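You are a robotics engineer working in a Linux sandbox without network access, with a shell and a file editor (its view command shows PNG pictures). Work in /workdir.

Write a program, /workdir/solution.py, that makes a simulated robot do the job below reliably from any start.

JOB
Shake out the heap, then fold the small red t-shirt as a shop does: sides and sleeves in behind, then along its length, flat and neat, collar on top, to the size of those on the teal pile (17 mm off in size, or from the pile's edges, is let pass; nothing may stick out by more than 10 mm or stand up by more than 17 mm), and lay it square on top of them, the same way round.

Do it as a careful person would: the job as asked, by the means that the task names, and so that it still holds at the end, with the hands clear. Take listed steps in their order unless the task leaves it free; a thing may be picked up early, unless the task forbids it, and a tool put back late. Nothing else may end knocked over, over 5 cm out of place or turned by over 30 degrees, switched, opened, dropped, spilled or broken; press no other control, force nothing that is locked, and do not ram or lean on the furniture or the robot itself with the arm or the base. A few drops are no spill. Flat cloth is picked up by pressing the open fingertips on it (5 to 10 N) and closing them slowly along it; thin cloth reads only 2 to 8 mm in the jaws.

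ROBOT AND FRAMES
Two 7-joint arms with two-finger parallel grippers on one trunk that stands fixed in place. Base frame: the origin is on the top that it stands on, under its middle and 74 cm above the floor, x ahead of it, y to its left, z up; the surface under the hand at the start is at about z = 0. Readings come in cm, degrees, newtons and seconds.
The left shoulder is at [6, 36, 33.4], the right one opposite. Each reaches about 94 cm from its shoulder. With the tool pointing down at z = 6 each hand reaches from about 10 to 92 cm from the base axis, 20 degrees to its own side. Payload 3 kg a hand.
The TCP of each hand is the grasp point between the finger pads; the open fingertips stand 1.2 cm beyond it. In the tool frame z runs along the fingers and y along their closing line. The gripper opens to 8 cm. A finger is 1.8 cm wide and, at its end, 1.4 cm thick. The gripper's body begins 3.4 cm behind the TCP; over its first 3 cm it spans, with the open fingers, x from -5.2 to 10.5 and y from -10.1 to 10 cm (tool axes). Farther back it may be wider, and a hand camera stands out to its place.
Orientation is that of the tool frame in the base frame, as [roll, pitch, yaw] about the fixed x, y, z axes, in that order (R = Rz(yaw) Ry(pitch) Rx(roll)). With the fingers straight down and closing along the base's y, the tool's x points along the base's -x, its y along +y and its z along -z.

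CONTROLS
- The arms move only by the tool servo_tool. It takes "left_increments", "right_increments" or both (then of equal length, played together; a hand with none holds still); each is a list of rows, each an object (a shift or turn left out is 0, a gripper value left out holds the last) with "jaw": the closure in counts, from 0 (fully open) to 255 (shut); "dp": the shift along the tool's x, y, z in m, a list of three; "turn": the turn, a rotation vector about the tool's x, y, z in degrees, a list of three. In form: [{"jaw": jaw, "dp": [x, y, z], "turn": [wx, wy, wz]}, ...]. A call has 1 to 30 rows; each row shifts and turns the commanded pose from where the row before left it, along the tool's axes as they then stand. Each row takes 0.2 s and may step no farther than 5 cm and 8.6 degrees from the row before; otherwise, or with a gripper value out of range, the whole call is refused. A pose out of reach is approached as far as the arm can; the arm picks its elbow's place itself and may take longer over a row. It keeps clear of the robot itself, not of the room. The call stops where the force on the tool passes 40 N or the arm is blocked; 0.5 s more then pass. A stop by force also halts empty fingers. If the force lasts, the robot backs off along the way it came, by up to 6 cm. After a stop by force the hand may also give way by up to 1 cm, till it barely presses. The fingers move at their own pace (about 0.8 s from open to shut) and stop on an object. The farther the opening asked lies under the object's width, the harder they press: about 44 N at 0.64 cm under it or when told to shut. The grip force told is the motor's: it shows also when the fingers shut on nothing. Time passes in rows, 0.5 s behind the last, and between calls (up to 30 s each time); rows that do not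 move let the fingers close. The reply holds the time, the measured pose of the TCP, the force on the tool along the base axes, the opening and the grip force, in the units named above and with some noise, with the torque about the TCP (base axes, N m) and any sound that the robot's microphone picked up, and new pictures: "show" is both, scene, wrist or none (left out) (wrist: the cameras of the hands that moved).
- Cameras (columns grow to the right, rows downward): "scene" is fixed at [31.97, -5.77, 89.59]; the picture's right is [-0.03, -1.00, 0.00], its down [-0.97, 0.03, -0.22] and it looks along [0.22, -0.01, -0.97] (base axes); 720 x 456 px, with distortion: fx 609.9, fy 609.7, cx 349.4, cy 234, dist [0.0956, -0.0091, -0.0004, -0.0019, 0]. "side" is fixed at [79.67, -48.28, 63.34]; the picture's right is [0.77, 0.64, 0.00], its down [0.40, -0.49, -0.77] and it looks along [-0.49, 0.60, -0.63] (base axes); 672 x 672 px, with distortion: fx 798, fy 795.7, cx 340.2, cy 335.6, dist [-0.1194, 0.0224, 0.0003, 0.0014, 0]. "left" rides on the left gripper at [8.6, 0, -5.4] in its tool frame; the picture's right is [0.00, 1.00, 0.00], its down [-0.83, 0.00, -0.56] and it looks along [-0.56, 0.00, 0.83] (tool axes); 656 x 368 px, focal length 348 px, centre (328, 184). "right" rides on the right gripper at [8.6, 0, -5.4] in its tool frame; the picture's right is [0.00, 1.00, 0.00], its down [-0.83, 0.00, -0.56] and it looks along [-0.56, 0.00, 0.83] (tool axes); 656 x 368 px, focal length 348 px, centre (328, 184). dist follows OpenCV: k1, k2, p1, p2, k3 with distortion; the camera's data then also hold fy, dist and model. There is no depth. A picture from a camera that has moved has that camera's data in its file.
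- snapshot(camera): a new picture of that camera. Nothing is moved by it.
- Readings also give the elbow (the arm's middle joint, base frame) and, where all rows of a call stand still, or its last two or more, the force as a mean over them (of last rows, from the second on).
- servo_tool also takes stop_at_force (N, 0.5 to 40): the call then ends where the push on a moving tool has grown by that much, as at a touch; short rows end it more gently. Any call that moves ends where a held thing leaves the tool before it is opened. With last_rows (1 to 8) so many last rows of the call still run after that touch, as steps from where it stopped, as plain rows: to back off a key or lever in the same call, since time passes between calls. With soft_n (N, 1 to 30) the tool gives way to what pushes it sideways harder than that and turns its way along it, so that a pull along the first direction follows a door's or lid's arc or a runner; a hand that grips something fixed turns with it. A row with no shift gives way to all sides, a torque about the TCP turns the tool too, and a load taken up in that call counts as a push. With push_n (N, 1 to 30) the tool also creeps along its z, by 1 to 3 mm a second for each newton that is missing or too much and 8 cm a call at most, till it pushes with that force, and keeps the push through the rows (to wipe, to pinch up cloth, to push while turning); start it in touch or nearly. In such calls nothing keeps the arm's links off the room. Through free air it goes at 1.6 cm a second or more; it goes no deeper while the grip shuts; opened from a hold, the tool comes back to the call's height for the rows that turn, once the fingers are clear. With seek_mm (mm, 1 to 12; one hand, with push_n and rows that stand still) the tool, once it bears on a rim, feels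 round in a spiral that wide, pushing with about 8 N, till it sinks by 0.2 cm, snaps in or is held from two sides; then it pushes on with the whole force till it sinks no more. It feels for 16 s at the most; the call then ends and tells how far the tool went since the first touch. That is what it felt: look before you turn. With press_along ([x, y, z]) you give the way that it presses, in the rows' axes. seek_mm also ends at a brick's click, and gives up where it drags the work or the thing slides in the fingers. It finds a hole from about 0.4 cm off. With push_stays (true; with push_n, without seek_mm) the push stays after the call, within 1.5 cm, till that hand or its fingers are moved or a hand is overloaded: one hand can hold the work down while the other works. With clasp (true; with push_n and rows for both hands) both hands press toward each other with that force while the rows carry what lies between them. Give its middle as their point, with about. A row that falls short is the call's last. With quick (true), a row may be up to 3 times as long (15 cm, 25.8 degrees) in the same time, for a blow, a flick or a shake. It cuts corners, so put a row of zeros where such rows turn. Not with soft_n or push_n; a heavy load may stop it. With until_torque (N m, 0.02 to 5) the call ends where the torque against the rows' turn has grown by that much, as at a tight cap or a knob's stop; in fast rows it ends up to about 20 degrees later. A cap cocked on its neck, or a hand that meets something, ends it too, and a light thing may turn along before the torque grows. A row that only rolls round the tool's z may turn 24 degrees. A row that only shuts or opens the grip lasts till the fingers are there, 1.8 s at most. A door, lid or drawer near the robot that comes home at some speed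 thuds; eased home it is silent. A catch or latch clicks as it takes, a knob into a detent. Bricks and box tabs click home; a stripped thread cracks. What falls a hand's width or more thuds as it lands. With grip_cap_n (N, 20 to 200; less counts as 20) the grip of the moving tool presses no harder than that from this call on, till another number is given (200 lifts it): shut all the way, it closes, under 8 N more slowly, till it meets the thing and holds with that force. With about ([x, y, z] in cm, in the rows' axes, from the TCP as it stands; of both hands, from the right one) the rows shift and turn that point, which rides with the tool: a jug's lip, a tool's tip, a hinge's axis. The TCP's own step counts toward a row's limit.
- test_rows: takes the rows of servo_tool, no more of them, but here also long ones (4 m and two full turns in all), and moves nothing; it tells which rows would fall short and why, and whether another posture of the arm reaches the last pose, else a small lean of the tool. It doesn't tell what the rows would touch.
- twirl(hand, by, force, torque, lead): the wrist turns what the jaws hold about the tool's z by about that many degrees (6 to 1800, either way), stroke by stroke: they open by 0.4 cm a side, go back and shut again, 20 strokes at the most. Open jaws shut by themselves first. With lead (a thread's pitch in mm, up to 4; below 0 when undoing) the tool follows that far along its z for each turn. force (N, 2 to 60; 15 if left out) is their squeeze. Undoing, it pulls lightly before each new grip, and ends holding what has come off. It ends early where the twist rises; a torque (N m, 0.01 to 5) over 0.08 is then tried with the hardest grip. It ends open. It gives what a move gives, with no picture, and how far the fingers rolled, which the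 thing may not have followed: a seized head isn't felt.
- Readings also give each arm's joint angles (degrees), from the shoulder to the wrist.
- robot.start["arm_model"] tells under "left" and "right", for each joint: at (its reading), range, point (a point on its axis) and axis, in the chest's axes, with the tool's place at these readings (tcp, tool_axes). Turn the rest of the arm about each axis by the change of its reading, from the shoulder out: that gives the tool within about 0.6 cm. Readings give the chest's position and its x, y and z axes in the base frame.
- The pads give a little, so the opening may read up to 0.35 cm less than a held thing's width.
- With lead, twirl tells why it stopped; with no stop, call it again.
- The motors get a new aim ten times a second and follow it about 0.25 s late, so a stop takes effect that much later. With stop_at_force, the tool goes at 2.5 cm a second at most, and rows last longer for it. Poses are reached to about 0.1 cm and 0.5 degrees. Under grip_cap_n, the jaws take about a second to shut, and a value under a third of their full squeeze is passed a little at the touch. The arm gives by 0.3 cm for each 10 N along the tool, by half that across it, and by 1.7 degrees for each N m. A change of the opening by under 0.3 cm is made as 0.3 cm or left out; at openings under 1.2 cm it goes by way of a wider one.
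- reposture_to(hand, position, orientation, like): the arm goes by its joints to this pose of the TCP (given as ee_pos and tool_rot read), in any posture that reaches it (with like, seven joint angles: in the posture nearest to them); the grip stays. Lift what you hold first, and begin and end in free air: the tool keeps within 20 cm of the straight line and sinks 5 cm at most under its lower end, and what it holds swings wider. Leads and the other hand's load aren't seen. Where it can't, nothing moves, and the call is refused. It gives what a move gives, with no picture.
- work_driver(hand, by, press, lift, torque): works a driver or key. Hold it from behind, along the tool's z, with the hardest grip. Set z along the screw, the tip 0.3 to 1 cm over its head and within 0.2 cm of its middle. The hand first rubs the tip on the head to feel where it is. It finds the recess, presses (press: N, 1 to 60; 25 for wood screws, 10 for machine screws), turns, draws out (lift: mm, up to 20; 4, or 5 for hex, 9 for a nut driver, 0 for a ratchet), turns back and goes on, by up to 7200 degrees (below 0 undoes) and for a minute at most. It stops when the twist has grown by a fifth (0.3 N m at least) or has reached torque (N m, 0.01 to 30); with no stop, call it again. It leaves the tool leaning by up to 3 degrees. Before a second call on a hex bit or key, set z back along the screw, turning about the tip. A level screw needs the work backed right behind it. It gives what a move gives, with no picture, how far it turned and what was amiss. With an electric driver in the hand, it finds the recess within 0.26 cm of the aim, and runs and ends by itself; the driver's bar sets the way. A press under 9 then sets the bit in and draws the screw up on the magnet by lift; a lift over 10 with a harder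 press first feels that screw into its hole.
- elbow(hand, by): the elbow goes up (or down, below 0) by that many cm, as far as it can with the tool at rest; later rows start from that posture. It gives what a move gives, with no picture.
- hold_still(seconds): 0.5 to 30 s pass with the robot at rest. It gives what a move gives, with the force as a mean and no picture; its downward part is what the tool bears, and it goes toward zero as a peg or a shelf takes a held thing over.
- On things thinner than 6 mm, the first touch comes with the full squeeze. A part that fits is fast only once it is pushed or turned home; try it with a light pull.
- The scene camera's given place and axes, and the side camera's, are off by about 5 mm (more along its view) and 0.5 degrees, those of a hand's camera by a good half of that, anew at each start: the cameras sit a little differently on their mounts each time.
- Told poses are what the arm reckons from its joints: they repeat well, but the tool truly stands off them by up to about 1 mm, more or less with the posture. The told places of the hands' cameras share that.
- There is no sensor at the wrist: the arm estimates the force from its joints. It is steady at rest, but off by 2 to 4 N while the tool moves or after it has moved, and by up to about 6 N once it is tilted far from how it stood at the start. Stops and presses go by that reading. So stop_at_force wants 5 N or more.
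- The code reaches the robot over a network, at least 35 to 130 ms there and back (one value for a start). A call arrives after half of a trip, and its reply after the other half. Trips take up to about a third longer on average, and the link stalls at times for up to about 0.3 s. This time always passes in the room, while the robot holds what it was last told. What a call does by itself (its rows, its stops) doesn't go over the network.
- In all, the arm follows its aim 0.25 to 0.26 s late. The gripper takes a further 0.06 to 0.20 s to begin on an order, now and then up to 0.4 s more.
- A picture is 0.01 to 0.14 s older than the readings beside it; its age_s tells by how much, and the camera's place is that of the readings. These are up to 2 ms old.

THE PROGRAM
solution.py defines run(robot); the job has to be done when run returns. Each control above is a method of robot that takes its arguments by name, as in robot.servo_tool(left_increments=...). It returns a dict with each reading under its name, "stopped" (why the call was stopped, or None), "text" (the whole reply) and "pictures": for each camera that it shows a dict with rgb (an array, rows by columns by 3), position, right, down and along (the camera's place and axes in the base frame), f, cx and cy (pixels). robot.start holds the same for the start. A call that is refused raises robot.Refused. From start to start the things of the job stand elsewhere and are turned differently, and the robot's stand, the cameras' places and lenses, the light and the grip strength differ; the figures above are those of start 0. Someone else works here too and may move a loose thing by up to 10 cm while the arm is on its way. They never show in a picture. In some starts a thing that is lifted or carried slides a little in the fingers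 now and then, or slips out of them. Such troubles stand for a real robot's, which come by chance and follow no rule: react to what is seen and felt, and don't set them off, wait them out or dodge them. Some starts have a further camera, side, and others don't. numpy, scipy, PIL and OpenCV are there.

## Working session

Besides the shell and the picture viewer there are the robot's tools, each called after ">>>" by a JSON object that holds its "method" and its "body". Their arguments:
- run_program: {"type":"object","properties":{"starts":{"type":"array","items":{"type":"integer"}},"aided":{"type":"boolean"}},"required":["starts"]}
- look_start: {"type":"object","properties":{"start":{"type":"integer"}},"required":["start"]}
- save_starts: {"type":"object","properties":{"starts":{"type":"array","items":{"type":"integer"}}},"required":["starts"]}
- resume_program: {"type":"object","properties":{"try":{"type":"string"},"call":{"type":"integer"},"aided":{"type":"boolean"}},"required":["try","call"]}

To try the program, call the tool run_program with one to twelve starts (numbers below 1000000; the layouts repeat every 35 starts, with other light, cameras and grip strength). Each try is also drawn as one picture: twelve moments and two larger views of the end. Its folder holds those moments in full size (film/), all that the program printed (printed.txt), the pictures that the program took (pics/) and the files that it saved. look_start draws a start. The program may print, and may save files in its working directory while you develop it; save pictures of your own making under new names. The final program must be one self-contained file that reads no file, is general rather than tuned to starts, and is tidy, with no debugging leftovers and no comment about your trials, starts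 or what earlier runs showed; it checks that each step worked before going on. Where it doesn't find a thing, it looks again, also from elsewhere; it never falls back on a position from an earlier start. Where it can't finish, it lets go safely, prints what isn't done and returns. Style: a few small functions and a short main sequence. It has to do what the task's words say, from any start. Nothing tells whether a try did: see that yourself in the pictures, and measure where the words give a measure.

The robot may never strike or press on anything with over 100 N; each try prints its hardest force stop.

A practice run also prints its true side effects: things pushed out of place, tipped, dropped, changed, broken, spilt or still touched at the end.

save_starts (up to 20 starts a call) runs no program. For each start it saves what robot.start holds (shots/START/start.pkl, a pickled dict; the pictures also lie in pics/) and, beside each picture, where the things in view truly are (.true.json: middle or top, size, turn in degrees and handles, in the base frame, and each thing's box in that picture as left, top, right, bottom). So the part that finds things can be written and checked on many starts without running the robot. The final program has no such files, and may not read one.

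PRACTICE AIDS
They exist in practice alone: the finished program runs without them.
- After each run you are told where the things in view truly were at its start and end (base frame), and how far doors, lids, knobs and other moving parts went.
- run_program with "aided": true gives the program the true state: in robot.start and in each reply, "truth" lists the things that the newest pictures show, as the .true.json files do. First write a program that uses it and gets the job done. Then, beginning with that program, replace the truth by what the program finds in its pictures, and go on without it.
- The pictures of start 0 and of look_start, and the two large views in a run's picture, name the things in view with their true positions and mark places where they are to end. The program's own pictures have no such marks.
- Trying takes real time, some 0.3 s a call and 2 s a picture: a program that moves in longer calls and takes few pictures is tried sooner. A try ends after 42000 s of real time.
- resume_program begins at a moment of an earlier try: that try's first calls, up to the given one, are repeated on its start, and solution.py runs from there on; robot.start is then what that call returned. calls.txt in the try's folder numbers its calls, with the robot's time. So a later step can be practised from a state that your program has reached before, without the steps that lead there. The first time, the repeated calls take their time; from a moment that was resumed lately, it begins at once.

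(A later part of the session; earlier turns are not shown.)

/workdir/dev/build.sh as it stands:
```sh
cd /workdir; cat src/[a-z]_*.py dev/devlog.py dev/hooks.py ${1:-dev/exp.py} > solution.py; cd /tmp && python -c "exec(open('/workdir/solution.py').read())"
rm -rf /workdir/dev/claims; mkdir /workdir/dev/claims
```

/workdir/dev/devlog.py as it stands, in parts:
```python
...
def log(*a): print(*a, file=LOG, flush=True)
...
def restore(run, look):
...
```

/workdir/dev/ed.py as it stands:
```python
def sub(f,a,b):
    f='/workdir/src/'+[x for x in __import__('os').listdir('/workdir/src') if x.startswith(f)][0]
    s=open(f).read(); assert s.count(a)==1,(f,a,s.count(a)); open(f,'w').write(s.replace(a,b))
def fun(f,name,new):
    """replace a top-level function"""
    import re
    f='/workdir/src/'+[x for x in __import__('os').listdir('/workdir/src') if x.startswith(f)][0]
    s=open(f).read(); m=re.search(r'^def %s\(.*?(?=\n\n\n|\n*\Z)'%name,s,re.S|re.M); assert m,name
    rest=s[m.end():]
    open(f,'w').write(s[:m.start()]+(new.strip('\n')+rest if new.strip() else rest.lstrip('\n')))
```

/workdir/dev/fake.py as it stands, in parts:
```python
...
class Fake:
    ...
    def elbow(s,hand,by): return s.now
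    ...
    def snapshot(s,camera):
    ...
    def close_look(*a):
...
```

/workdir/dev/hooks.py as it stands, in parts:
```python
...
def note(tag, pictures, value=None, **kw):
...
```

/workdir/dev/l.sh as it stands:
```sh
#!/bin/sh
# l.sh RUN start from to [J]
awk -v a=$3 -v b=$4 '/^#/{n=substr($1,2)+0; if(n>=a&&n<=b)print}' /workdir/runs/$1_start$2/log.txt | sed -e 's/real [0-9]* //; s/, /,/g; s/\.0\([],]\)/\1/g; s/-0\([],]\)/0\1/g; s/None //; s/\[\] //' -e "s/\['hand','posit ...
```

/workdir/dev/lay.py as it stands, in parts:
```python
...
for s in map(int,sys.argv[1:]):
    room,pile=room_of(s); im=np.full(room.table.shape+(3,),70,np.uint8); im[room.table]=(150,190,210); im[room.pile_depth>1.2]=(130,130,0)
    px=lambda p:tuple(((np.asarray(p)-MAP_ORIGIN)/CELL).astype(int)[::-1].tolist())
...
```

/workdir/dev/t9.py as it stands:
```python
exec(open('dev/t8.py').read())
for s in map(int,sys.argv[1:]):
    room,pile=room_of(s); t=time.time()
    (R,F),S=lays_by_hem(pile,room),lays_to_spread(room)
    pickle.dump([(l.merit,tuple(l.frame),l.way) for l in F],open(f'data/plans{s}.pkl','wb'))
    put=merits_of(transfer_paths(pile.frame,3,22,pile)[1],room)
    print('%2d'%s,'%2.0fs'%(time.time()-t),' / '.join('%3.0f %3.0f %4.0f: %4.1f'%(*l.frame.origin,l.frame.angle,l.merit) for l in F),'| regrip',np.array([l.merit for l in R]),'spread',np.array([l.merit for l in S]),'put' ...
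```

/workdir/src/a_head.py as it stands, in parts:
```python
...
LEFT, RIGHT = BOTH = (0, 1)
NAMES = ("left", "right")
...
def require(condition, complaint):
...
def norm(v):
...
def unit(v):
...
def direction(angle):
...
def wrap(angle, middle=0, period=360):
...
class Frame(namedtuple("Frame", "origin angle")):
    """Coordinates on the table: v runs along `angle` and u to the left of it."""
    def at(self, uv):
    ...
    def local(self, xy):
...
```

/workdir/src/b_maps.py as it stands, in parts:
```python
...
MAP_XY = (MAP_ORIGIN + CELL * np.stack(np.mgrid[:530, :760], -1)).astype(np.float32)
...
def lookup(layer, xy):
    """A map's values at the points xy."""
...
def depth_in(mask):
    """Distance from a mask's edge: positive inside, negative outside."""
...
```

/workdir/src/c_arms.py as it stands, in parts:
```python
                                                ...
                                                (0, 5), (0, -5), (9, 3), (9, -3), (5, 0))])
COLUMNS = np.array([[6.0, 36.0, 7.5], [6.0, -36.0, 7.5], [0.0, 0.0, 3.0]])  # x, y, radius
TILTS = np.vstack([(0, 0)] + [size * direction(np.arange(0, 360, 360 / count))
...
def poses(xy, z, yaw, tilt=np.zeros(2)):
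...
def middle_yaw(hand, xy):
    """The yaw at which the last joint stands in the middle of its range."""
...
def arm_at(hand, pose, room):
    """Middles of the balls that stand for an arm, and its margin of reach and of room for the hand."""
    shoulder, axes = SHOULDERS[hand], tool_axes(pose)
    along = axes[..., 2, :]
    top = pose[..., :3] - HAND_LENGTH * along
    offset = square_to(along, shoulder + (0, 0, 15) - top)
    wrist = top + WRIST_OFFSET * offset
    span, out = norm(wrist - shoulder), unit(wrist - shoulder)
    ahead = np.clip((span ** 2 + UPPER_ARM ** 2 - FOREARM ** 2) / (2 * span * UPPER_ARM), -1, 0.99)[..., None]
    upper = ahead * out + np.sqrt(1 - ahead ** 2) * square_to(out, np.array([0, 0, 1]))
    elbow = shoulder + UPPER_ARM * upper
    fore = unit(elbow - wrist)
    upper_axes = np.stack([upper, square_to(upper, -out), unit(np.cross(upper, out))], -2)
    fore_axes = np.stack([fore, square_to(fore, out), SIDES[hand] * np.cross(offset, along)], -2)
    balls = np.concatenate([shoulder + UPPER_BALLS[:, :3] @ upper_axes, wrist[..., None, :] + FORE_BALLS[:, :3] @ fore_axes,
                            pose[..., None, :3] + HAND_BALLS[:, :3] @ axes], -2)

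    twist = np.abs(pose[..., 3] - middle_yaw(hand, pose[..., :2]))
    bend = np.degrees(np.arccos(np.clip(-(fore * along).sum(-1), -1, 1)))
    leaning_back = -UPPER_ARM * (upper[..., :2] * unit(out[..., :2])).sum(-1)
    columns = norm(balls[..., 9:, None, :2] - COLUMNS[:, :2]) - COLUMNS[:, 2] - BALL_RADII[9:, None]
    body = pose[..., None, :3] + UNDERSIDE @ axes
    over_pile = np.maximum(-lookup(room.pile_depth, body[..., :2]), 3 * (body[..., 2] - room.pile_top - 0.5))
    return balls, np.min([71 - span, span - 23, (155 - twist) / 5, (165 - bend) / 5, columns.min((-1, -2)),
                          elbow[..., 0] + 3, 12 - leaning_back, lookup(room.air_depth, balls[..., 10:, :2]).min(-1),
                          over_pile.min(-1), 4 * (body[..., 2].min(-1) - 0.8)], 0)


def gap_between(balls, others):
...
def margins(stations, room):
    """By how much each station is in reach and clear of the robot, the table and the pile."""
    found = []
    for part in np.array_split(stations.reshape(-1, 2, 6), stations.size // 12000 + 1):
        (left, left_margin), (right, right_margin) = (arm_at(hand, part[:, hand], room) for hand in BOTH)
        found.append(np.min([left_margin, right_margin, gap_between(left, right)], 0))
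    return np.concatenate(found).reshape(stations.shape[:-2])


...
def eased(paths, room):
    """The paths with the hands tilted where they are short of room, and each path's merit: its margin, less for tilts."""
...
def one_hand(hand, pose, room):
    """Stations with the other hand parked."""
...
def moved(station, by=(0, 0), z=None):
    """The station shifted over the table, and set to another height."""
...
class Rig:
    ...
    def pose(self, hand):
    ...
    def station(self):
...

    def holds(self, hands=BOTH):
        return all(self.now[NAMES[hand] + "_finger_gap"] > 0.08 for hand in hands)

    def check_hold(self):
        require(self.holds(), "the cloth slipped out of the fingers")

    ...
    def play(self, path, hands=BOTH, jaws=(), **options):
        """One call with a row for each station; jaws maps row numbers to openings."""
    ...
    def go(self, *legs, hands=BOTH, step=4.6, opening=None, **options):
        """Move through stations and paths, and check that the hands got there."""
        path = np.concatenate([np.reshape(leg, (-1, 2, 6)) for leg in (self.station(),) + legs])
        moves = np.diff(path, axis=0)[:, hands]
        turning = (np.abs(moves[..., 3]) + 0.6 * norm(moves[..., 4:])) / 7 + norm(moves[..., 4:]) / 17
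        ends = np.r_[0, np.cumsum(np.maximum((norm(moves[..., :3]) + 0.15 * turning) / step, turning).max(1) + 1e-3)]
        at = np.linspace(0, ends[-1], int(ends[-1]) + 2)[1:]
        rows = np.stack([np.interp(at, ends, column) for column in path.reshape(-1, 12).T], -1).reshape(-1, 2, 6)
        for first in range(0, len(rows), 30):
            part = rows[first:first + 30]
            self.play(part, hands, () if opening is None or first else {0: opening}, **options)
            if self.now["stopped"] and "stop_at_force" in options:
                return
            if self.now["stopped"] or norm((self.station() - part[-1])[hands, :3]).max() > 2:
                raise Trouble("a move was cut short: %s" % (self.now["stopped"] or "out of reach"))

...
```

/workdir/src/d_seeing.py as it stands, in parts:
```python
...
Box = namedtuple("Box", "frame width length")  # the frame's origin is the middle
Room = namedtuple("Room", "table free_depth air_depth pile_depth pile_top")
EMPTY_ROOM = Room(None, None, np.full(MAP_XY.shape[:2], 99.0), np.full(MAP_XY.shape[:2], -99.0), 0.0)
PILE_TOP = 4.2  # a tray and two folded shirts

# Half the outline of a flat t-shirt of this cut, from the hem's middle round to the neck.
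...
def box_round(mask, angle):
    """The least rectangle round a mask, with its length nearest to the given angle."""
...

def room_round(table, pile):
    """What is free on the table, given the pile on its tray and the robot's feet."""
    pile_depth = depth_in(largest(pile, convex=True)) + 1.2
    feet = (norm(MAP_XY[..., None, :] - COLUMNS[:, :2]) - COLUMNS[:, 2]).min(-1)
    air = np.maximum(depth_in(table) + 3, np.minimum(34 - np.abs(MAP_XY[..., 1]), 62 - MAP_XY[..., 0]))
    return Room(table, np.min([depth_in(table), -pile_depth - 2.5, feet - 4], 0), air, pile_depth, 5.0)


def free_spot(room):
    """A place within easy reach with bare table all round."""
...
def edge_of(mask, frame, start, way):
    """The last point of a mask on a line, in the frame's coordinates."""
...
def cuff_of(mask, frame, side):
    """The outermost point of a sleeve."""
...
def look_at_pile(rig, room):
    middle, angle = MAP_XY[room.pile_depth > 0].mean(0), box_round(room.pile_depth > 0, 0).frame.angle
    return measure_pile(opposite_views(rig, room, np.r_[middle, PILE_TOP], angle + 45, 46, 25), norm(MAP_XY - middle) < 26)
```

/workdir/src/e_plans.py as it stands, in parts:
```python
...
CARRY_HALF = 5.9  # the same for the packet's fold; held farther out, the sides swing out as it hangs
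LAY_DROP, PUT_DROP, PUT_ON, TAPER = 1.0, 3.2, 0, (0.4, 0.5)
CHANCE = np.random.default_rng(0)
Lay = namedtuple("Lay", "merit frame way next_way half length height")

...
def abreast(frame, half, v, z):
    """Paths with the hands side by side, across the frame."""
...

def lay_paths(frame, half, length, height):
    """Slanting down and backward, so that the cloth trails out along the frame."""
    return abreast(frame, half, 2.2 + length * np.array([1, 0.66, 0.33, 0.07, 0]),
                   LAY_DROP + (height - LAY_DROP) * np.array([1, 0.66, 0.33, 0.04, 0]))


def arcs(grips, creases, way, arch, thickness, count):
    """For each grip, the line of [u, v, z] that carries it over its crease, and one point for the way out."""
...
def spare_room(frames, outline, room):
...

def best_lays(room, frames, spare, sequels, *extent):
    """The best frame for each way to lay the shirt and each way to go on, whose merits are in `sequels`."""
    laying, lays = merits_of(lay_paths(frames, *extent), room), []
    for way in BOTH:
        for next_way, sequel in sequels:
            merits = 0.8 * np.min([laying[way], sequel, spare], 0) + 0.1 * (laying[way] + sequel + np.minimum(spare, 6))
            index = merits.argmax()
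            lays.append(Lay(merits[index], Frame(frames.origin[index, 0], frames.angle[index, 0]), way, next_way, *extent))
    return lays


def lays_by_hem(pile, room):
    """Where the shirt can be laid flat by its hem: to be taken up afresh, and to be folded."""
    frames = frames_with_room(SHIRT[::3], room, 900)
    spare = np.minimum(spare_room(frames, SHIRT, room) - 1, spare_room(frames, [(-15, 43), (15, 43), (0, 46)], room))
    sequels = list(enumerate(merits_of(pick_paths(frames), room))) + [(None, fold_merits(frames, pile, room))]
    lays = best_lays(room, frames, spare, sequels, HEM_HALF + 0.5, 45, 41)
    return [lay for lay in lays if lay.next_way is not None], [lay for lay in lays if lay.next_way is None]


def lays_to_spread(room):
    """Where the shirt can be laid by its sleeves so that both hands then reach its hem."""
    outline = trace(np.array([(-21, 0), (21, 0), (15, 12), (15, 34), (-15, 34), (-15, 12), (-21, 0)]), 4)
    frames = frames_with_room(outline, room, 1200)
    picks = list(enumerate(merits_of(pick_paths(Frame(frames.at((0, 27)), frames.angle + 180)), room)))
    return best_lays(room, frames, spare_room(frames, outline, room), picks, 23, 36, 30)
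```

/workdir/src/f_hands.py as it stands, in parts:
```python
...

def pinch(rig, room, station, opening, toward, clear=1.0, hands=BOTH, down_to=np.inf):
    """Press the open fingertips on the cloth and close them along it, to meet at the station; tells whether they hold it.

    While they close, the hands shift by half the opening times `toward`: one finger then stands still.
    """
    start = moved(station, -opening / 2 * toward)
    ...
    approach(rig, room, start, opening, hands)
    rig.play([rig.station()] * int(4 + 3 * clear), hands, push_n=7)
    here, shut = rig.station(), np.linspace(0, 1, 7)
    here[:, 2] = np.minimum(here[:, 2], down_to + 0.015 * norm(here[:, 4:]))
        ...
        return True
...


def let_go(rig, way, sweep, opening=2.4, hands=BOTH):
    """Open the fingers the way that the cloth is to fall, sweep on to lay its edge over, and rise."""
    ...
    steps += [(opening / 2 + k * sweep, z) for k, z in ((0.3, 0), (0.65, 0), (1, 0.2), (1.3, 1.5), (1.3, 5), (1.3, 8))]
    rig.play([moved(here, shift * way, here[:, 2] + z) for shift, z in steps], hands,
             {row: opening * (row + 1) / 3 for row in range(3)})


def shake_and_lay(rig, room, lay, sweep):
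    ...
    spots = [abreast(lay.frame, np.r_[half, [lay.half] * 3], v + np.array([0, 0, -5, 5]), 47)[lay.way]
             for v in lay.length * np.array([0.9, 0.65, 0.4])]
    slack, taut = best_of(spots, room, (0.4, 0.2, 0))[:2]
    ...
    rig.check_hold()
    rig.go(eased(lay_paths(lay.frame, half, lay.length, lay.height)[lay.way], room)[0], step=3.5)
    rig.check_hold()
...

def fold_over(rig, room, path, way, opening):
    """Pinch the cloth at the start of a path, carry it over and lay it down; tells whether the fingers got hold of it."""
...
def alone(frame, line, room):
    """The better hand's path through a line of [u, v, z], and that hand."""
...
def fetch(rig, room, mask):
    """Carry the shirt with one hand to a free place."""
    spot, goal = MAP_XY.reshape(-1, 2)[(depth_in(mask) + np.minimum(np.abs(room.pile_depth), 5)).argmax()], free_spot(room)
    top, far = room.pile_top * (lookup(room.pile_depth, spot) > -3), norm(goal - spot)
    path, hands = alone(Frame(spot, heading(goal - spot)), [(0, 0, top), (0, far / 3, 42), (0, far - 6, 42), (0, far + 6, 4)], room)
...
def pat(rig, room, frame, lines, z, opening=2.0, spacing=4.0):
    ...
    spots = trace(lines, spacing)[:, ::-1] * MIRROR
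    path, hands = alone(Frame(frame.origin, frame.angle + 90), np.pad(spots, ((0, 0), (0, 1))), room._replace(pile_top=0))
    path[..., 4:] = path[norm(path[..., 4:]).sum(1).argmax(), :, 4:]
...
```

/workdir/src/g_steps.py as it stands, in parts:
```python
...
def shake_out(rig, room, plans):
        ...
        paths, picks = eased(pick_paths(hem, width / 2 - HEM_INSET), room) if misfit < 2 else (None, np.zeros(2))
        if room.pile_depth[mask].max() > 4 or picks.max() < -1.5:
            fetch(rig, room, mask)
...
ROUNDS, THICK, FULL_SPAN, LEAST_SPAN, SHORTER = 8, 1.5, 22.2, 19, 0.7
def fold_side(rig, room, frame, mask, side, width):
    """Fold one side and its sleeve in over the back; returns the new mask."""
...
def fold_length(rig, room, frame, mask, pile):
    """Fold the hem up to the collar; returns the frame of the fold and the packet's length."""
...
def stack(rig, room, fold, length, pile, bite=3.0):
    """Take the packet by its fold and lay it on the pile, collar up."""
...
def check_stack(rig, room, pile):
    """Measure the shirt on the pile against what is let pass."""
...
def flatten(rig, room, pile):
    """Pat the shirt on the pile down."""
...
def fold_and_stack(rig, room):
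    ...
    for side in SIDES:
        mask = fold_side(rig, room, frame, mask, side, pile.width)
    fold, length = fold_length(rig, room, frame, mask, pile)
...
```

```bash
cd /workdir; sh dev/l.sh 029 109 35 37 J | cut -c1-250; sh dev/l.sh 029 112 329 332 J | cut -c1-250; grep REFUSED runs/029_start{112,130}/log.txt | cut -c1-260 | tail -12;  sh dev/l.sh 029 134 463 464 | cut -c1-250; grep -h -o "the force on the tool [a-z]* [^,;]*" runs/029_start134/printed.txt | head; cat runs/029_start134/printed.txt | cut -c1-400; grep -c REFUSED runs/029*/log.txt | tr '\n' ' '
```

```text
#35 clk 82.3 l [45.7,1.4,1.1,38.1,11.3,9] F[-0.9,0.2,1.4] g0.48 r [59.4,12.4,0.7,218.1,4,3.2] F[-1.4,0,1.9] g0.31 10 servo J [89,42,-39,129,31,21,66] [38,53,4,86,-6,35,-172] E [12,10,53] [29,-17,46]
#36 clk 83.5 l [45.6,1.4,2,38.1,11.3,9] F[0.4,-0.6,-0.8] g0.48 r [59.4,12.4,1.5,218.1,4,3.3] F[-0.2,-0.1,0] g0.31 1 servo J [99,47,-48,128,46,26,56] [40,52,3,87,-4,36,-173] E [8,9,51] [29,-16,46]
#37 clk 84.3 l [45.4,1.2,4,38.4,14,8.2] F[-0.9,-0.7,0.8] g0.48 r [58.9,11.8,6,218.1,3.1,2.4] F[0.7,1.1,0.4] g0.31 9 servo J [103,45,-51,131,45,24,58] [39,46,4,90,-5,40,-173] E [7,9,52] [28,-18,49]
#330 clk 717.1 l [47,22,44,-90,0,0] F[-1,0.3,-1] g3.98 r [58.1,-19.7,16,204.9,0,-0.1] F[1.5,0.1,1.4] g3.98 repos J [19,-23,0,125,0,78,-71] [4,13,14,128,-5,40,-184] E [1,38,66] [21,-33,62]
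#331 clk 720.9 l [47,22,44,-89.9,-0.1,-0.1] F[-1,0.4,-1] g3.98 r [47.4,-43.3,32,45.1,0,0] F[2.4,2.5,0.3] g3.98 repos J [19,-23,0,125,0,78,-71] [-10,-22,0,142,0,60,-55] E [1,38,66] [2,-35,66]
runs/029_start112/log.txt:REFUSED 108 reposture_to left [22.7 13.1 17.1] it found no way there; nothing moved
runs/029_start112/log.txt:REFUSED 324 reposture_to right [ 58.1 -19.8  17.2] it found no way there; nothing moved
runs/029_start112/log.txt:REFUSED 325 reposture_to right [ 58.1 -19.8  17.2] it found no way there; nothing moved
runs/029_start112/log.txt:REFUSED 326 reposture_to right [ 47.4 -43.3  33.2] it found no way there; nothing moved
runs/029_start112/log.txt:REFUSED 329 reposture_to left [ 29.3 -33.2  17.2] it found no way there; nothing moved
runs/029_start112/log.txt:REFUSED 332 reposture_to left [ 29.3 -33.2  17.2] it found no way there; nothing moved
runs/029_start130/log.txt:REFUSED 144 reposture_to right [ 12.  -15.7  16.9] it found no way there; nothing moved
runs/029_start130/log.txt:REFUSED 145 reposture_to right [ 12.  -15.7  16.9] it found no way there; nothing moved
runs/029_start130/log.txt:REFUSED 147 reposture_to right [ 12.  -15.7  16.9] it found no way there; nothing moved
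runs/029_start130/log.txt:REFUSED 150 reposture_to left [16.3 10.4 17.1] it found no way there; nothing moved
runs/029_start130/log.txt:REFUSED 154 reposture_to right [ 12.  -15.7  16.9] it found no way there; nothing moved
#463 clk 984.5 l [42,20,47,0.2,-45,0.1] F[-0.2,1.9,-1.4] g3.99 r [48,-22.6,16,164.2,0,0.1] F[0.4,0,-1.2] g4.02 repos
#464 clk 986.8 l [21.3,-10.1,26.7,-43.6,-15.7,10.3] F[1.4,1.9,-0.5] g3.99 r [47.9,-22.7,15.9,164.1,-0.1,0.1] F[-0.1,2.1,-1.1] g4.02 stopped (right hand): the force on the tool passed its limit repos
the force on the tool passed its limit at 40 N (the readings are from after the stop)
Setback: a move was cut short: out of reach
Setback: a move was cut short: stopped (right hand): the force on the tool passed its limit at 40 N (the readings are from after the stop); the commanded pose is now the measured one
Not done: the red shirt does not lie neatly folded on the pile.
runs/029_start107/log.txt:1 runs/029_start109/log.txt:0 runs/029_start110/log.txt:0 runs/029_start111/log.txt:0 runs/029_start112/log.txt:6 runs/029_start114/log.txt:0 runs/029_start117/log.txt:0 runs/029_start120/log.txt:1 runs/029_start121/log.txt:0 runs/029_start130/log.txt:5 runs/029_start134/log.txt:1 runs/029_start136/log.txt:0 
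```

```bash
cd /workdir; cp -r src dev/src_030; python - <<'E'
exec(open('/workdir/dev/ed.py').read())
sub('c','COLUMNS = np.array([[6.0, 36.0, 7.5], [6.0, -36.0, 7.5], [0.0, 0.0, 3.0]])  # x, y, radius',
 'COLUMNS = np.array([[6, 36, 10.8, 11.5], [6, -36, 10.8, 11.5], [0, 0, 3.7, 7]])  # x, y, radius to keep out of, radius of the foot')
sub('c','''    over_pile = np.maximum(-lookup(room.pile_depth, body[..., :2]), 3 * (body[..., 2] - room.pile_top - 0.5))
    return balls, np.min([71 - span, span - 23, (155 - twist) / 5, (165 - bend) / 5, columns.min((-1, -2)),
                          elbow[..., 0] + 3, 12 - leaning_back, lookup(room.air_depth, balls[..., 10:, :2]).min(-1),
                          over_pile.min(-1), 4 * (body[..., 2].min(-1) - 0.8)], 0)''',
'''    over_pile = np.maximum(1.6 - lookup(room.tray_depth, body[..., :2]), 3 * (body[..., 2] - room.pile_top - 0.5))
    over_tray = np.maximum(-2 * lookup(room.tray_depth, pose[..., :2]) - 8, 3 * (pose[..., 2] - room.pile_top + 1))
    return balls, np.min([71 - span, 1.5 * (span - 26), (155 - twist) / 5, (165 - bend) / 5, 2 * columns.min((-1, -2)),
                          elbow[..., 0] + 3, 12 - leaning_back, lookup(room.air_depth, balls[..., 10:, :2]).min(-1),
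                          over_pile.min(-1), over_tray, 4 * (body[..., 2].min(-1) - 0.8)], 0)''')
sub('c','''        found.append(np.min([left_margin, right_margin, gap_between(left, right)], 0))''',
'''        uncrossed = 5 + 20 * unit(part[:, LEFT, :2] - part[:, RIGHT, :2])[:, 1]
        found.append(np.min([left_margin, right_margin, uncrossed, gap_between(left, right)], 0))''')
sub('c','''            if self.now["stopped"] or norm((self.station() - part[-1])[hands, :3]).max() > 2:''','''            if self.now["stopped"] or not self.is_at(part[-1], hands):''')
sub('c','''    def holds(self''','''    def is_at(self, station, hands):
        return norm((self.station() - station)[hands, :3]).max() < 2

    def holds(self''')
sub('d','air_depth pile_depth pile_top','air_depth tray_depth pile_top')
fun('d','room_round','''
def room_round(table, pile):
    """What is free on the table, given the pile on its tray and the robot's feet."""
    box = box_round(pile, 0)
    tray = depth_in((np.abs(box.frame.local(MAP_XY)) < np.divide(box[1:], 2) + TRAY_RIM).all(-1))
    feet = (norm(MAP_XY[..., None, :] - COLUMNS[:, :2]) - COLUMNS[:, 3]).min(-1)
    air = np.maximum(depth_in(table) + 3, np.minimum(34 - np.abs(MAP_XY[..., 1]), 62 - MAP_XY[..., 0]))
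    return Room(table, np.min([depth_in(table) + 1, -tray - 1, feet], 0), air, tray, 5.0)
''')
sub('d','PILE_TOP = 4.2  # a tray and two folded shirts','PILE_TOP = 4.2  # a tray and two folded shirts\nTRAY_RIM = 2.8  # how far the tray stands out round them')
sub('d','MAP_XY[room.pile_depth > 0].mean(0), box_round(room.pile_depth > 0, 0)','MAP_XY[room.tray_depth > 0].mean(0), box_round(room.tray_depth > 0, 0)')
sub('f','np.abs(room.pile_depth), 5)','np.abs(room.tray_depth), 6)')
sub('f','lookup(room.pile_depth, spot) > -3','lookup(room.tray_depth, spot) > -4')
sub('f','pile_top=0','pile_top=-1')
sub('g','room.pile_depth[mask].max() > 4','room.tray_depth[mask].max() > 5')
sub('e','half length height','half')
fun('e','lay_paths','''
def lay_paths(frame, half):
    """Slanting down and backward, so that the cloth trails out along the frame."""
    return abreast(frame, half, (47.2, 31.9, 17, 5.4, 2.2), (41, 27.4, 14.2, 2.6, 1))
''')
sub('e','LAY_DROP, PUT_DROP, PUT_ON, TAPER = 1.0, 3.2, 0, (0.4, 0.5)','PUT_DROP, PUT_ON, TAPER = 3.2, 0.6, (0, 0.9)')
sub('e','sequels, *extent):','sequels, half):'); sub('e','lay_paths(frames, *extent)','lay_paths(frames, half)'); sub('e','way, next_way, *extent)','way, next_way, half)')
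sub('e','HEM_HALF + 0.5, 45, 41)','HEM_HALF + 0.5)')
sub('e','''    return best_lays(room, frames, spare_room(frames, outline, room), picks, 23, 36, 30)''','''    spare = np.minimum(spare_room(frames, outline, room), spare_room(frames, [(-12, 44), (12, 44)], room) + 5)
    return best_lays(room, frames, spare, picks, 23)''')
sub('f','lay.length * np.array([0.9, 0.65, 0.4])','(40, 29, 18)')
sub('f','lay_paths(lay.frame, half, lay.length, lay.height)','lay_paths(lay.frame, half)')
E
sed -i 's/room.pile_depth>1.2/room.tray_depth>0/' dev/lay.py
(python dev/t9.py $(seq 0 2 32) 34 > /tmp/a.txt &  python dev/t9.py $(seq 1 2 31) > /tmp/b.txt; wait); sort -n /tmp/a.txt /tmp/b.txt
```

```text
 0 19s  25   0  -30:  2.1 /  45   8 -100:  0.6 | regrip [ 2.6 -0.   1.9  2.6] spread [ 1.7  3.   2.2 -0.2] put [  2.5 -14.6]
 1 19s  25   0  -30:  2.2 /  45  10  -90:  1.7 | regrip [3.2 1.9 2.7 3.4] spread [2.2 2.8 3.  1.6] put [  1.2 -14.3]
 2 16s  20   2  -30:  1.2 /  45  12 -100:  0.5 | regrip [2.1 0.7 1.8 2.2] spread [ 1.   1.9  2.2 -1.2] put [  1.3 -15.7]
 3 15s  42  22 -100:  0.9 /  40 -18  100:  1.0 | regrip [2.4 1.  1.9 2.2] spread [0.4 0.4 1.9 0.5] put [ -1.7 -20.1]
 4 15s  60 -35  100: -1.4 /  60   2 -100:  1.7 | regrip [ 3.6 -2.   1.6  3.5] spread [ 2.   3.5  3.1 -1.8] put [-22.3  -0.3]
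 5  9s  25   0  -40:  0.3 /  58  -2 -120: -4.4 | regrip [ 1.9 -3.  -0.5  0.3] spread [-0.8  2.4  2.1 -3.8] put [  1.3 -15.2]
 6 11s  25   0  -40:  0.3 /  48   5 -100: -3.6 | regrip [ 1.9 -2.5  0.6  1.1] spread [ 0.6  2.2  2.  -2.1] put [  1.6 -15.5]
 7 17s  22   5  -30:  1.8 /  45  12 -100:  0.9 | regrip [2.3 0.8 1.9 2.2] spread [1.2 2.3 2.3 0.4] put [  1.3 -15.7]
 8 12s  20   2  -30:  1.2 /  42  12 -100: -0.2 | regrip [ 1.9 -1.5 -0.1  1.5] spread [ 0.8  1.9  2.2 -1. ] put [  1.4 -15.7]
 9 13s  20   2  -30:  1.1 /  42  15 -100: -0.1 | regrip [ 1.9 -1.6  0.7  1.7] spread [ 0.7  1.9  2.2 -0.7] put [  1.2 -15.6]
10 16s  50 -35   90:  0.9 /  55   0 -110:  2.3 | regrip [ 3.5 -1.9  2.2  3.6] spread [ 2.   3.6  3.2 -0.3] put [-23.9 -12.3]
11 19s  22   2  -30:  2.0 /  45   8 -100:  0.7 | regrip [ 2.4 -0.5  1.9  2.4] spread [1.9 2.4 2.2 0.4] put [  1.5 -15.6]
12 20s  22   2  -30:  2.2 /  42  10  -90:  1.8 | regrip [3.  2.1 2.8 3. ] spread [1.8 2.5 2.1 1.9] put [ -1.2 -18.2]
13  1s  22  40  -20: -12.1 /  60  20  140: -21.3 | regrip [ -5.  -16.6 -20.8 -19.9] spread [-41.3 -38.6 -20.8 -32.7] put [  2.5 -13.4]
14 15s  22   0  -30:  1.7 /  45  10 -100: -0.3 | regrip [ 2.2 -0.2 -0.1  1.5] spread [ 0.9  2.3  2.4 -1.5] put [  1.8 -14.4]
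15 20s  20   2  -30:  1.0 /  42  15 -100:  1.6 | regrip [2.2 1.4 1.9 2.2] spread [0.3 1.4 2.  0.2] put [  1.1 -15.8]
16 12s  32 -22    0: -0.2 /  60  -2 -100: -3.2 | regrip [ 3.6 -5.4  1.8  3.6] spread [ 1.9  3.5  3.5 -4.5] put [  0.6 -10.7]
17 19s  22   0  -30:  2.2 /  42  10  -90:  1.5 | regrip [2.9 1.4 2.4 3.4] spread [1.8 2.8 2.7 1. ] put [  1.7 -14.4]
18 12s  32 -25    0: -0.7 /  60  -5 -110: -3.5 | regrip [ 3.4 -5.8  0.1  3.5] spread [ 1.4  3.5  3.3 -4.6] put [-2.6 -7.9]
19  2s  22 -40    0: -12.0 /  72  -2  170: -12.7 | regrip [ -0.9 -14.  -14.1   0.2] spread [ -5.9   0.    1.8 -12.7] put [  1.3 -14.6]
20  7s  18   2  -30: -1.2 /  45  12 -110: -1.7 | regrip [ 0.4 -2.  -2.   0.3] spread [-1.5  1.   1.7 -1.7] put [  1.9 -14. ]
21 11s  20   2  -30:  1.1 /  42  10 -100: -0.8 | regrip [ 2.  -0.9 -0.2  1.3] spread [ 0.9  1.9  2.1 -1.1] put [  1.5 -15.4]
22 14s  22   5  -30:  1.6 /  45  12 -100:  0.9 | regrip [ 2.1 -0.6  0.8  1.8] spread [ 0.9  1.9  2.1 -0.4] put [  1.5 -15.7]
23 19s  22   2  -30:  2.0 /  40  12  -90:  1.0 | regrip [2.6 0.8 2.2 2.6] spread [1.7 2.4 2.3 0.8] put [  0.4 -16.1]
24 13s  25   0  -40:  1.1 /  50   2 -100: -3.5 | regrip [ 2.2 -3.   0.7  1.5] spread [ 1.6  2.8  2.1 -2.1] put [  1.6 -15.4]
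25 16s  20   2  -30: -0.3 /  40  15 -100:  1.0 | regrip [ 2.3 -0.   1.3  1.9] spread [-0.5  1.4  2.2  0.5] put [  1.2 -16.4]
26 13s  25   0  -40:  1.1 /  45   5  -90: -0.9 | regrip [ 2.2 -3.   1.6  2. ] spread [ 1.7  2.7  2.  -2.1] put [  1.7 -14.9]
27 21s  40  25  -90:  1.6 /  42  18 -100:  1.5 | regrip [2.8 0.9 2.2 3. ] spread [0.9 1.6 2.1 1.4] put [ -4.1 -22.8]
28 18s  25   2  -30:  2.6 /  45  12  -90:  1.7 | regrip [3.5 1.9 2.7 3.4] spread [2.1 3.1 3.5 1.6] put [  1.9 -15.6]
29 21s  22   2  -20:  2.2 /  45  12  -90:  1.7 | regrip [3.2 2.3 2.6 3.3] spread [1.9 2.  2.2 1.9] put [ -1.9 -19.1]
30  6s  45 -45   90: -3.8 /  20   0  -50: -11.1 | regrip [-0.4 -7.2  0.   0.9] spread [-0.1  1.9  1.6 -4.6] put [  1.7 -15.5]
31 22s  22   5  -30:  1.5 /  42  15 -100:  1.7 | regrip [2.6 1.4 2.  3. ] spread [0.5 1.2 2.4 1.7] put [  0.9 -19.4]
32 19s  22   2  -30:  1.9 /  45  12 -100:  1.2 | regrip [2.4 0.9 2.4 2.7] spread [1.4 2.  2.3 1.1] put [  1.2 -15. ]
34 22s  32 -28   70:  1.4 /  45  18 -100:  1.6 | regrip [2.5 1.2 2.3 2.9] spread [1.5 1.8 2.1 1.5] put [  1.  -19.7]
```

```bash
cd /workdir; python - <<'E'
exec(open('/workdir/dev/ed.py').read())
sub('f','''    rig.play([rig.station()] * int(4 + 3 * clear), hands, push_n=7)
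    here, shut''','''    press(rig, hands)
    here, shut''')
sub('f','''def pinch(rig''','''def press(rig, hands):
    """Press the fingertips down until they sink no farther."""
    for rows in (7, 4, 6, 6, 6):
        here = rig.station()
        rig.play([here] * rows, hands, push_n=7)
        if (here - rig.station())[:, 2].max() < 0.15:
            return


def pinch(rig''')
sub('f','''    rig.play([moved(here, shift * way, here[:, 2] + z) for shift, z in steps], hands,
             {row: opening * (row + 1) / 3 for row in range(3)})''','''    path = [moved(here, shift * way, here[:, 2] + z) for shift, z in steps]
    for _ in range(3):
        rig.play(path, hands, dict(enumerate(np.linspace(rig.gaps(hands).max(), opening, 4)[1:])))
        if rig.gaps(hands).min() > opening - 0.5 or not rig.is_at(here, hands):
            break
    if not rig.is_at(path[-1], hands):
        rig.go(path[-1], hands=hands, opening=opening)''')
sub('c','''    def holds(self, hands=BOTH):
        return all(self.now[NAMES[hand] + "_finger_gap"] > 0.08 for hand in hands)

    def check_hold(self):
        require(self.holds(), ''','''    def gaps(self, hands=BOTH):
        return np.array([self.now[NAMES[hand] + "_finger_gap"] for hand in hands])

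    def holds(self, hands=BOTH):
        return self.gaps(hands).min() > 0.08

    def check_hold(self, hands=BOTH):
        require(self.holds(hands), ''')
fun('f','fold_over','''
def fold_over(rig, room, path, way, opening, hands=BOTH):
    """Pinch the cloth at the start of a path, carry it over and lay it down; tells whether the fingers got hold of it."""
    start = path[0].copy()
    start[hands, 2] = 0
    if not pinch(rig, room, start, opening, way, hands=hands):
        return False
    rig.go(path[1:-1], hands=hands, step=1.6)
    rig.check_hold(hands)
    let_go(rig, way, 2, hands=hands)
    return True
''')
E
cat > dev/e31.py <<'E'
def one_stack(rig, room, fold, length, pile, bite=3.0):
    hang, target = length - bite, Frame(pile.frame.origin, pile.frame.angle + 180)
    lift = np.stack([np.zeros(4), bite + hang * np.array([0, 0.1, 0.5, 0.6])], -1)
    put = np.stack([np.zeros(5), length / 2 - bite + PUT_ON - np.array([hang + 3, hang + 3, hang / 2 + 3, 3, 0])], -1)
    xy = np.concatenate([fold.at(lift), target.at(put)])
    z = np.r_[0, 5, 0.7 * hang, hang + 11, PILE_TOP + np.array([hang + 7, hang + 2.5, hang / 2 + 2.5, PUT_DROP + 0.6, PUT_DROP])]
    opts = []
    for hand, flip in product(BOTH, (90, -90)):
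        yaw = np.repeat([wrap(f.angle + flip, middle_yaw(hand, f.origin)) for f in (fold, target)], (4, 5))
        opts.append(one_hand(hand, poses(xy, z, yaw), room))
    paths, merits = eased(np.array(opts), room); log('NOTE merits', 0, merits)
    k = np.argmax(merits - 0.003 * np.ptp(paths[..., 3], axis=1).sum(-1)); path, hands = paths[k], (k // 2,)
    require(pinch(rig, room, path[0], bite + 1.5, direction(fold.angle), 2.2, hands, down_to=0.95), 'no hold')
    rig.go(path[1:4], hands=hands, step=2)
    for c in ('scene', 'left', 'right'): rig.robot.snapshot(camera=c)
    rig.go(path[4], hands=hands, step=2)
    for c in ('scene', 'left'): rig.robot.snapshot(camera=c)
    rig.go(path[5:], hands=hands, step=1.6)
    rig.check_hold(hands)
    let_go(rig, -direction(pile.frame.angle), 0, 3, hands)

def one_side(rig, room, frame, mask, side, width, order=(0, 1)):
    thickness = THICK + np.array([0.6 * (side < 0), 0]); bite = 2.2
    for k in order:
        hem = edge_of(mask, frame, (side * 12, 10), (0, -1))[1]
        corner = edge_of(mask, frame, (0, hem + 2.5), (side, 0))
        grips = np.array([cuff_of(mask, frame, side) - (side * (bite + 0.6), 1), corner - (side * bite, 1.1)])
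        creases = side * np.array([[width / 2 + TAPER[0], 0], [width / 2 - TAPER[1], 0]])
        line = arcs(grips, creases, np.array([-side, 0]), 0.75, thickness[:, None, None], 9)[k]
        path, hands = alone(Frame(frame.origin, frame.angle + 90), line[:, (1, 0, 2)] * (-1, 1, 1), room)
        log('NOTE one', rig.robot.n, fold_over(rig, room, path, direction(frame.angle - 90 * side), bite + 1.2, hands))
        pictures, mask = close_look(rig, room, frame, (21, 0.5), 60)
        note("side", pictures, mask=mask, frame=tuple(frame), value=np.array([edge_of(mask, frame, (0, v), (side, 0))[0] for v in (4, 12, 20, 28, 36)]))
    return mask

def experiment(rig):
    global RIG
    RIG = rig
    room, pile, frame, mask = restore('029_start107', 2)
    room = room_round(room.table, room.tray_depth > 1.2)
    for side, order in ((1, (0, 1)), (-1, (1, 0))):
        mask = one_side(rig, room, frame, mask, side, pile.width, order)
    fold, length = fold_length(rig, room, frame, mask, pile)
    pile = look_at_pile(rig, room)
    one_stack(rig, room, fold, length, pile)
    with suppress(Trouble): check_stack(rig, room, pile)
    flatten(rig, room, pile)
    check_stack(rig, room, pile)
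E
sh dev/build.sh dev/e31.py; grep -n "NOTE" runs/029_start107/log.txt | head -7 | cut -c1-100
```

```text
1:NOTE PARAMS (0.4, 0.8)
20:NOTE survey 29 [2.9 22.33] top 10.1
41:NOTE survey 54 [0.93 30.61] top 2.9
42:NOTE hem 54 [[-3.98 3] 1 0 None [[17.5 -2.5] -30]] top 
60:NOTE flat 72 [0.73 [23.95 24.5]] top 2.0
65:NOTE neck 77 0.69 top 2.0
79:NOTE side 91 [8.85 9.05 9.3 9.5 9.55] top 2.9
```

>>> {"method": "resume_program", "body": {"try": "029_start107", "call": 77, "aided": true}}

```text
start 107: the program ran to its end; ended at 333 s after 74 calls; force stops 0; side effects: none; picture: runs/031_start107/film.png
truly, at the start (base frame, cm): small red t-shirt middle [53.0, -3.0, 3.1], its own corners (two of the hem, then the upper outer ends) [[56.1, -1.6, 0.8], [53.5, -1.1, 0.1], [46.7, 5.3, 0.1], [56.3, -12.8, 0.2]], the middle of its top edge [48.7, -5.0, 0.2], 22% lying open; folded teal t-shirt middle [54.5, 29.7, 3.6], turned 87.0 degrees; folded teal t-shirt middle [53.3, 29.3, 1.5], turned 84.0 degrees; t-shirt tray middle [53.9, 29.3, 0.5], turned 86.0 degrees
truly, at the end (base frame, cm): small red t-shirt middle [40.2, -14.2, 1.9], its own corners (two of the hem, then the upper outer ends) [[31.0, -17.9, 4.0], [42.0, -9.6, 6.0], [38.4, -17.9, 1.4], [43.2, -8.0, 1.8]], the middle of its top edge [51.3, -24.2, 0.2], 24% lying open; folded teal t-shirt middle [54.5, 29.7, 3.6], turned 87.0 degrees; folded teal t-shirt middle [53.3, 29.3, 1.5], turned 84.0 degrees; t-shirt tray middle [53.9, 29.3, 0.5], turned 86.0 degrees
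TROUBLE 74 the packet has the wrong size
```

```bash
cd /workdir; grep NOTE runs/031_start107/log.txt | cut -c1-140; python dev/v.py 031 107 n=5 S=6 u=-26,26 nomark=1
```

```text
NOTE one 0 True
NOTE side 15 [13.45 10.75 7.7 7.2 6.95] top 4.0
NOTE one 15 True
NOTE side 30 [6.1 7.7 8.05 7.65 7.15] top 4.2
NOTE one 30 True
NOTE side 45 [-3.55 -8.65 -19.15 -20.45 -13.05] top 3.7
NOTE one 45 True
NOTE side 59 [-3.55 -6.8 -7.1 -6.8 -6.15] top 5.4
NOTE length 74 [[17.3 16.7 16 13.85 12.7 11.95 10.85] -6.43 27.74] top 8.0
```

View /workdir/viz/a.jpg

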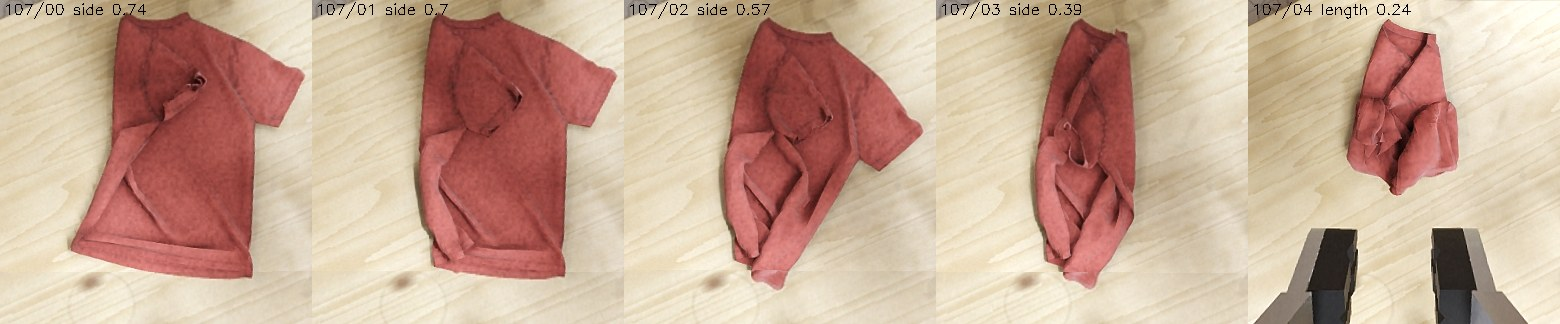

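```bash
cd /workdir; sh dev/l.sh 031 107 1 41 | grep -v repos | cut -c1-170
```

```text
#3 clk 182.5 l [56.7,2.6,1,-119.9,-0.2,-0.2] F[-0.6,0.9,0.7] g3.42 r [48.2,-41.8,32,45.1,-0.1,-0.1] F[-0.7,0.8,-0.8] g3.94 4 servo
#4 clk 184.5 l [56.7,2.6,0.3,-119.9,-0.3,-0.3] F[0.1,1.1,6.7] g3.43 r [48.2,-41.8,32,45.1,-0.1,-0.1] F[-0.6,0.8,-0.9] g3.94 ['push_n'] 7 servo
#5 clk 185.9 l [56.7,2.6,0.3,-119.9,-0.3,-0.3] F[0.2,1.3,6.7] g3.43 r [48.2,-41.8,32,45.1,-0.1,-0.1] F[-0.6,0.8,-0.8] g3.94 ['push_n'] 4 servo
#6 clk 188.4 l [56,1.2,0.3,-119.8,0,-0.1] F[1.5,2.7,8.2] g0.42 r [48.2,-41.8,32,45.1,-0.1,-0.1] F[-0.5,0.8,-0.8] g3.94 10 servo
#7 clk 189.2 l [55.8,1.2,0.9,-119.8,-0.1,0] F[0.5,1,-0.3] g0.42 r [48.2,-41.8,32,45.1,-0.1,-0.1] F[-0.6,0.8,-0.8] g3.94 1 servo
#8 clk 193.9 l [44,-19.4,1.6,-119.8,-0.1,0] F[-1.1,1.3,0.1] g0.42 r [48.2,-41.8,32,45.1,-0.1,-0.1] F[-0.6,0.9,-0.7] g3.94 21 servo
#9 clk 196.4 l [42.1,-22.7,9.6,-119.8,0,-0.1] F[-1.1,0.7,-0.5] g2.42 r [48.2,-41.8,32,45.1,-0.1,-0.1] F[-0.5,0.7,-0.7] g3.94 9 servo
#10 clk 198.4 l [42.1,-18.8,18,-119.8,-0.1,0] F[0.4,0.4,-0.2] g2.42 r [48.3,-37.8,32.1,45.1,-0.1,-0.1] F[0.7,0.6,-0.8] g3.94 3 servo
#18 clk 217.5 l [43.2,58.5,32,-45,-0.1,0.1] F[-0.3,0.9,-0.8] g2.42 r [28.5,7.4,1,60.2,0,-0.1] F[-0.4,1,-1.1] g3.45 4 servo
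#19 clk 219.4 l [43.2,58.5,32,-45,-0.1,0.1] F[-0.3,1,-0.8] g2.42 r [28.6,7.5,0.4,60.1,0,0] F[-1.1,0.9,7.3] g3.35 ['push_n'] 7 servo
#20 clk 220.8 l [43.2,58.5,32,-45,-0.1,0.1] F[-0.3,1,-1] g2.42 r [28.6,7.5,0.4,60.1,0,0] F[-1.3,0.9,7.3] g3.35 ['push_n'] 4 servo
#21 clk 223.3 l [43.2,58.5,32,-45,-0.1,0.1] F[-0.3,1,-0.9] g2.42 r [27.8,6.1,0.4,60.2,0.2,-0.2] F[0.7,2.3,5.4] g0.55 10 servo
#22 clk 224.1 l [43.2,58.5,32,-45,-0.1,0.1] F[-0.3,0.9,-0.8] g2.42 r [27.7,5.9,1.1,60.2,0.1,-0.3] F[-0.8,0,-0.8] g0.52 1 servo
#23 clk 225.9 l [43.2,58.5,32,-45,-0.1,0.1] F[-0.3,0.9,-0.9] g2.42 r [24.8,1,1.6,59.7,-0.1,0.4] F[-1,1.3,-1.5] g0.52 6 servo
#24 clk 228.4 l [43.2,58.4,32,-45,-0.1,0.1] F[-0.5,1.1,-0.7] g2.42 r [22.9,-2.3,9.5,59.7,-0.1,0.4] F[-1.1,0.8,-0.9] g2.42 9 servo
#25 clk 229.6 l [44.9,54.8,31.9,-45,-0.2,0.2] F[-1.1,0.7,-3.1] g2.42 r [24.5,-5.9,18,59.7,-0.1,0.5] F[-1.4,0.8,-1] g2.42 3 servo
#33 clk 248.7 l [41.5,55.5,32,-45.2,0,0.1] F[-0.4,1.6,-0.8] g2.42 r [11,-14.8,0.9,59.9,-16.4,-27.7] F[1.4,0.3,-2] g3.42 4 servo
#34 clk 250.6 l [41.5,55.5,31.9,-45.2,0,0.1] F[-0.6,1.6,-1.2] g2.42 r [10.9,-14.9,0.7,59.9,-15.9,-27.7] F[1.9,1.4,2.1] g3.43 ['push_n'] 7 servo
#35 clk 252.0 l [41.5,55.5,31.9,-45.2,0,0.1] F[-0.6,2.2,-1.8] g2.42 r [10.9,-14.9,0.7,59.9,-16,-27.7] F[-0.3,1.1,1.6] g3.41 ['push_n'] 4 servo
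#36 clk 254.5 l [41.5,55.5,32,-45.2,0,0.1] F[-1,0.8,-0.7] g2.42 r [11.7,-13.5,0.7,60.1,-16.2,-27.5] F[2.2,0.4,20.5] g0.25 10 servo
#37 clk 255.4 l [41.5,55.5,32,-45.2,0,0.1] F[-0.8,0.4,-1.5] g2.42 r [11.7,-13.6,1.5,60.1,-16.4,-27.6] F[-1.2,0.4,-3.3] g0.25 1 servo
#38 clk 258.6 l [41.5,55.5,32,-45.2,0,0.1] F[-0.9,0.4,-1.7] g2.42 r [17,-4.3,1.5,59.9,-2.5,-4.2] F[-0.5,0.3,-1.7] g0.25 13 servo
#39 clk 260.9 l [41.5,55.5,31.9,-45.2,0,0.1] F[-0.9,0.3,-1.6] g2.42 r [18.9,-1,9.6,60,-2.4,-4] F[-0.5,-0.2,-1] g2.44 9 servo
#40 clk 262.2 l [43.5,52,31.9,-45.1,-0.1,0.2] F[-0.7,1.5,-0.8] g2.42 r [20.9,-4.4,18,60,-2.5,-4] F[-1,0.6,-0.9] g2.44 3 servo
```

```bash
cd /workdir; python - <<'E'
s=open('dev/e31.py').read()
s=s.replace("mask = one_side(rig, room, frame, mask, side, pile.width, order)","mask = fold_side(rig, room, frame, mask, side, pile.width)")
open('dev/e32.py','w').write(s)
E
sh dev/build.sh dev/e32.py
```

```text
(no output)
```

>>> {"method": "resume_program", "body": {"try": "029_start107", "call": 77, "aided": true}}

```text
start 107: the program ran to its end; ended at 225 s after 22 calls; force stops 2, the hardest at 48 N; side effects: child tee is still touched; picture: runs/032_start107/film.png
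truly, at the start (base frame, cm): small red t-shirt middle [53.0, -3.0, 3.1], its own corners (two of the hem, then the upper outer ends) [[56.1, -1.6, 0.8], [53.5, -1.1, 0.1], [46.7, 5.3, 0.1], [56.3, -12.8, 0.2]], the middle of its top edge [48.7, -5.0, 0.2], 22% lying open; folded teal t-shirt middle [54.5, 29.7, 3.6], turned 87.0 degrees; folded teal t-shirt middle [53.3, 29.3, 1.5], turned 84.0 degrees; t-shirt tray middle [53.9, 29.3, 0.5], turned 86.0 degrees
truly, at the end (base frame, cm): small red t-shirt middle [35.4, -15.0, 0.5], its own corners (two of the hem, then the upper outer ends) [[10.7, -13.3, 1.4], [18.3, 0.3, 1.1], [43.3, -21.5, 1.8], [36.1, -36.9, 0.7]], the middle of its top edge [54.5, -22.3, 0.2], 76% lying open
TROUBLE 22 a move was cut short: stopped in row 1 (right hand): the force on the tool passed its limit at 48 N (the readings are from after the stop); the commanded pose is now the measured one
```

```bash
cd /workdir; grep NOTE runs/032_start107/log.txt | cut -c1-140; python dev/v.py 032 107 n=5 S=7 u=-26,26 v=-15,45 nomark=1 tags=side,length; cp viz/a.jpg viz/c.jpg;  python dev/v.py 032 107 tags=pile S=14 u=-14,14 v=-15,15 z=5.6 nomark=1 n=3; python -c "
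import cv2,numpy as np
a=cv2.imread('viz/a.jpg');c=cv2.imread('viz/c.jpg');cv2.imwrite('viz/a.jpg',np.vstack([c,a]))"
```

```text
NOTE side 15 [8.85 9.05 9.25 9.3 9.5] top 2.3
Traceback (most recent call last):
  File "/workdir/dev/v.py", line 35, in <module>
    sheet(ims,int(o.get('n',4)))
    ~~~~~^^^^^^^^^^^^^^^^^^^^^^^
  File "/workdir/dev/v.py", line 24, in sheet
    ims=ims+[ims[0]*0]*(-len(ims)%n)
             ~~~^^^
IndexError: list index out of range
```

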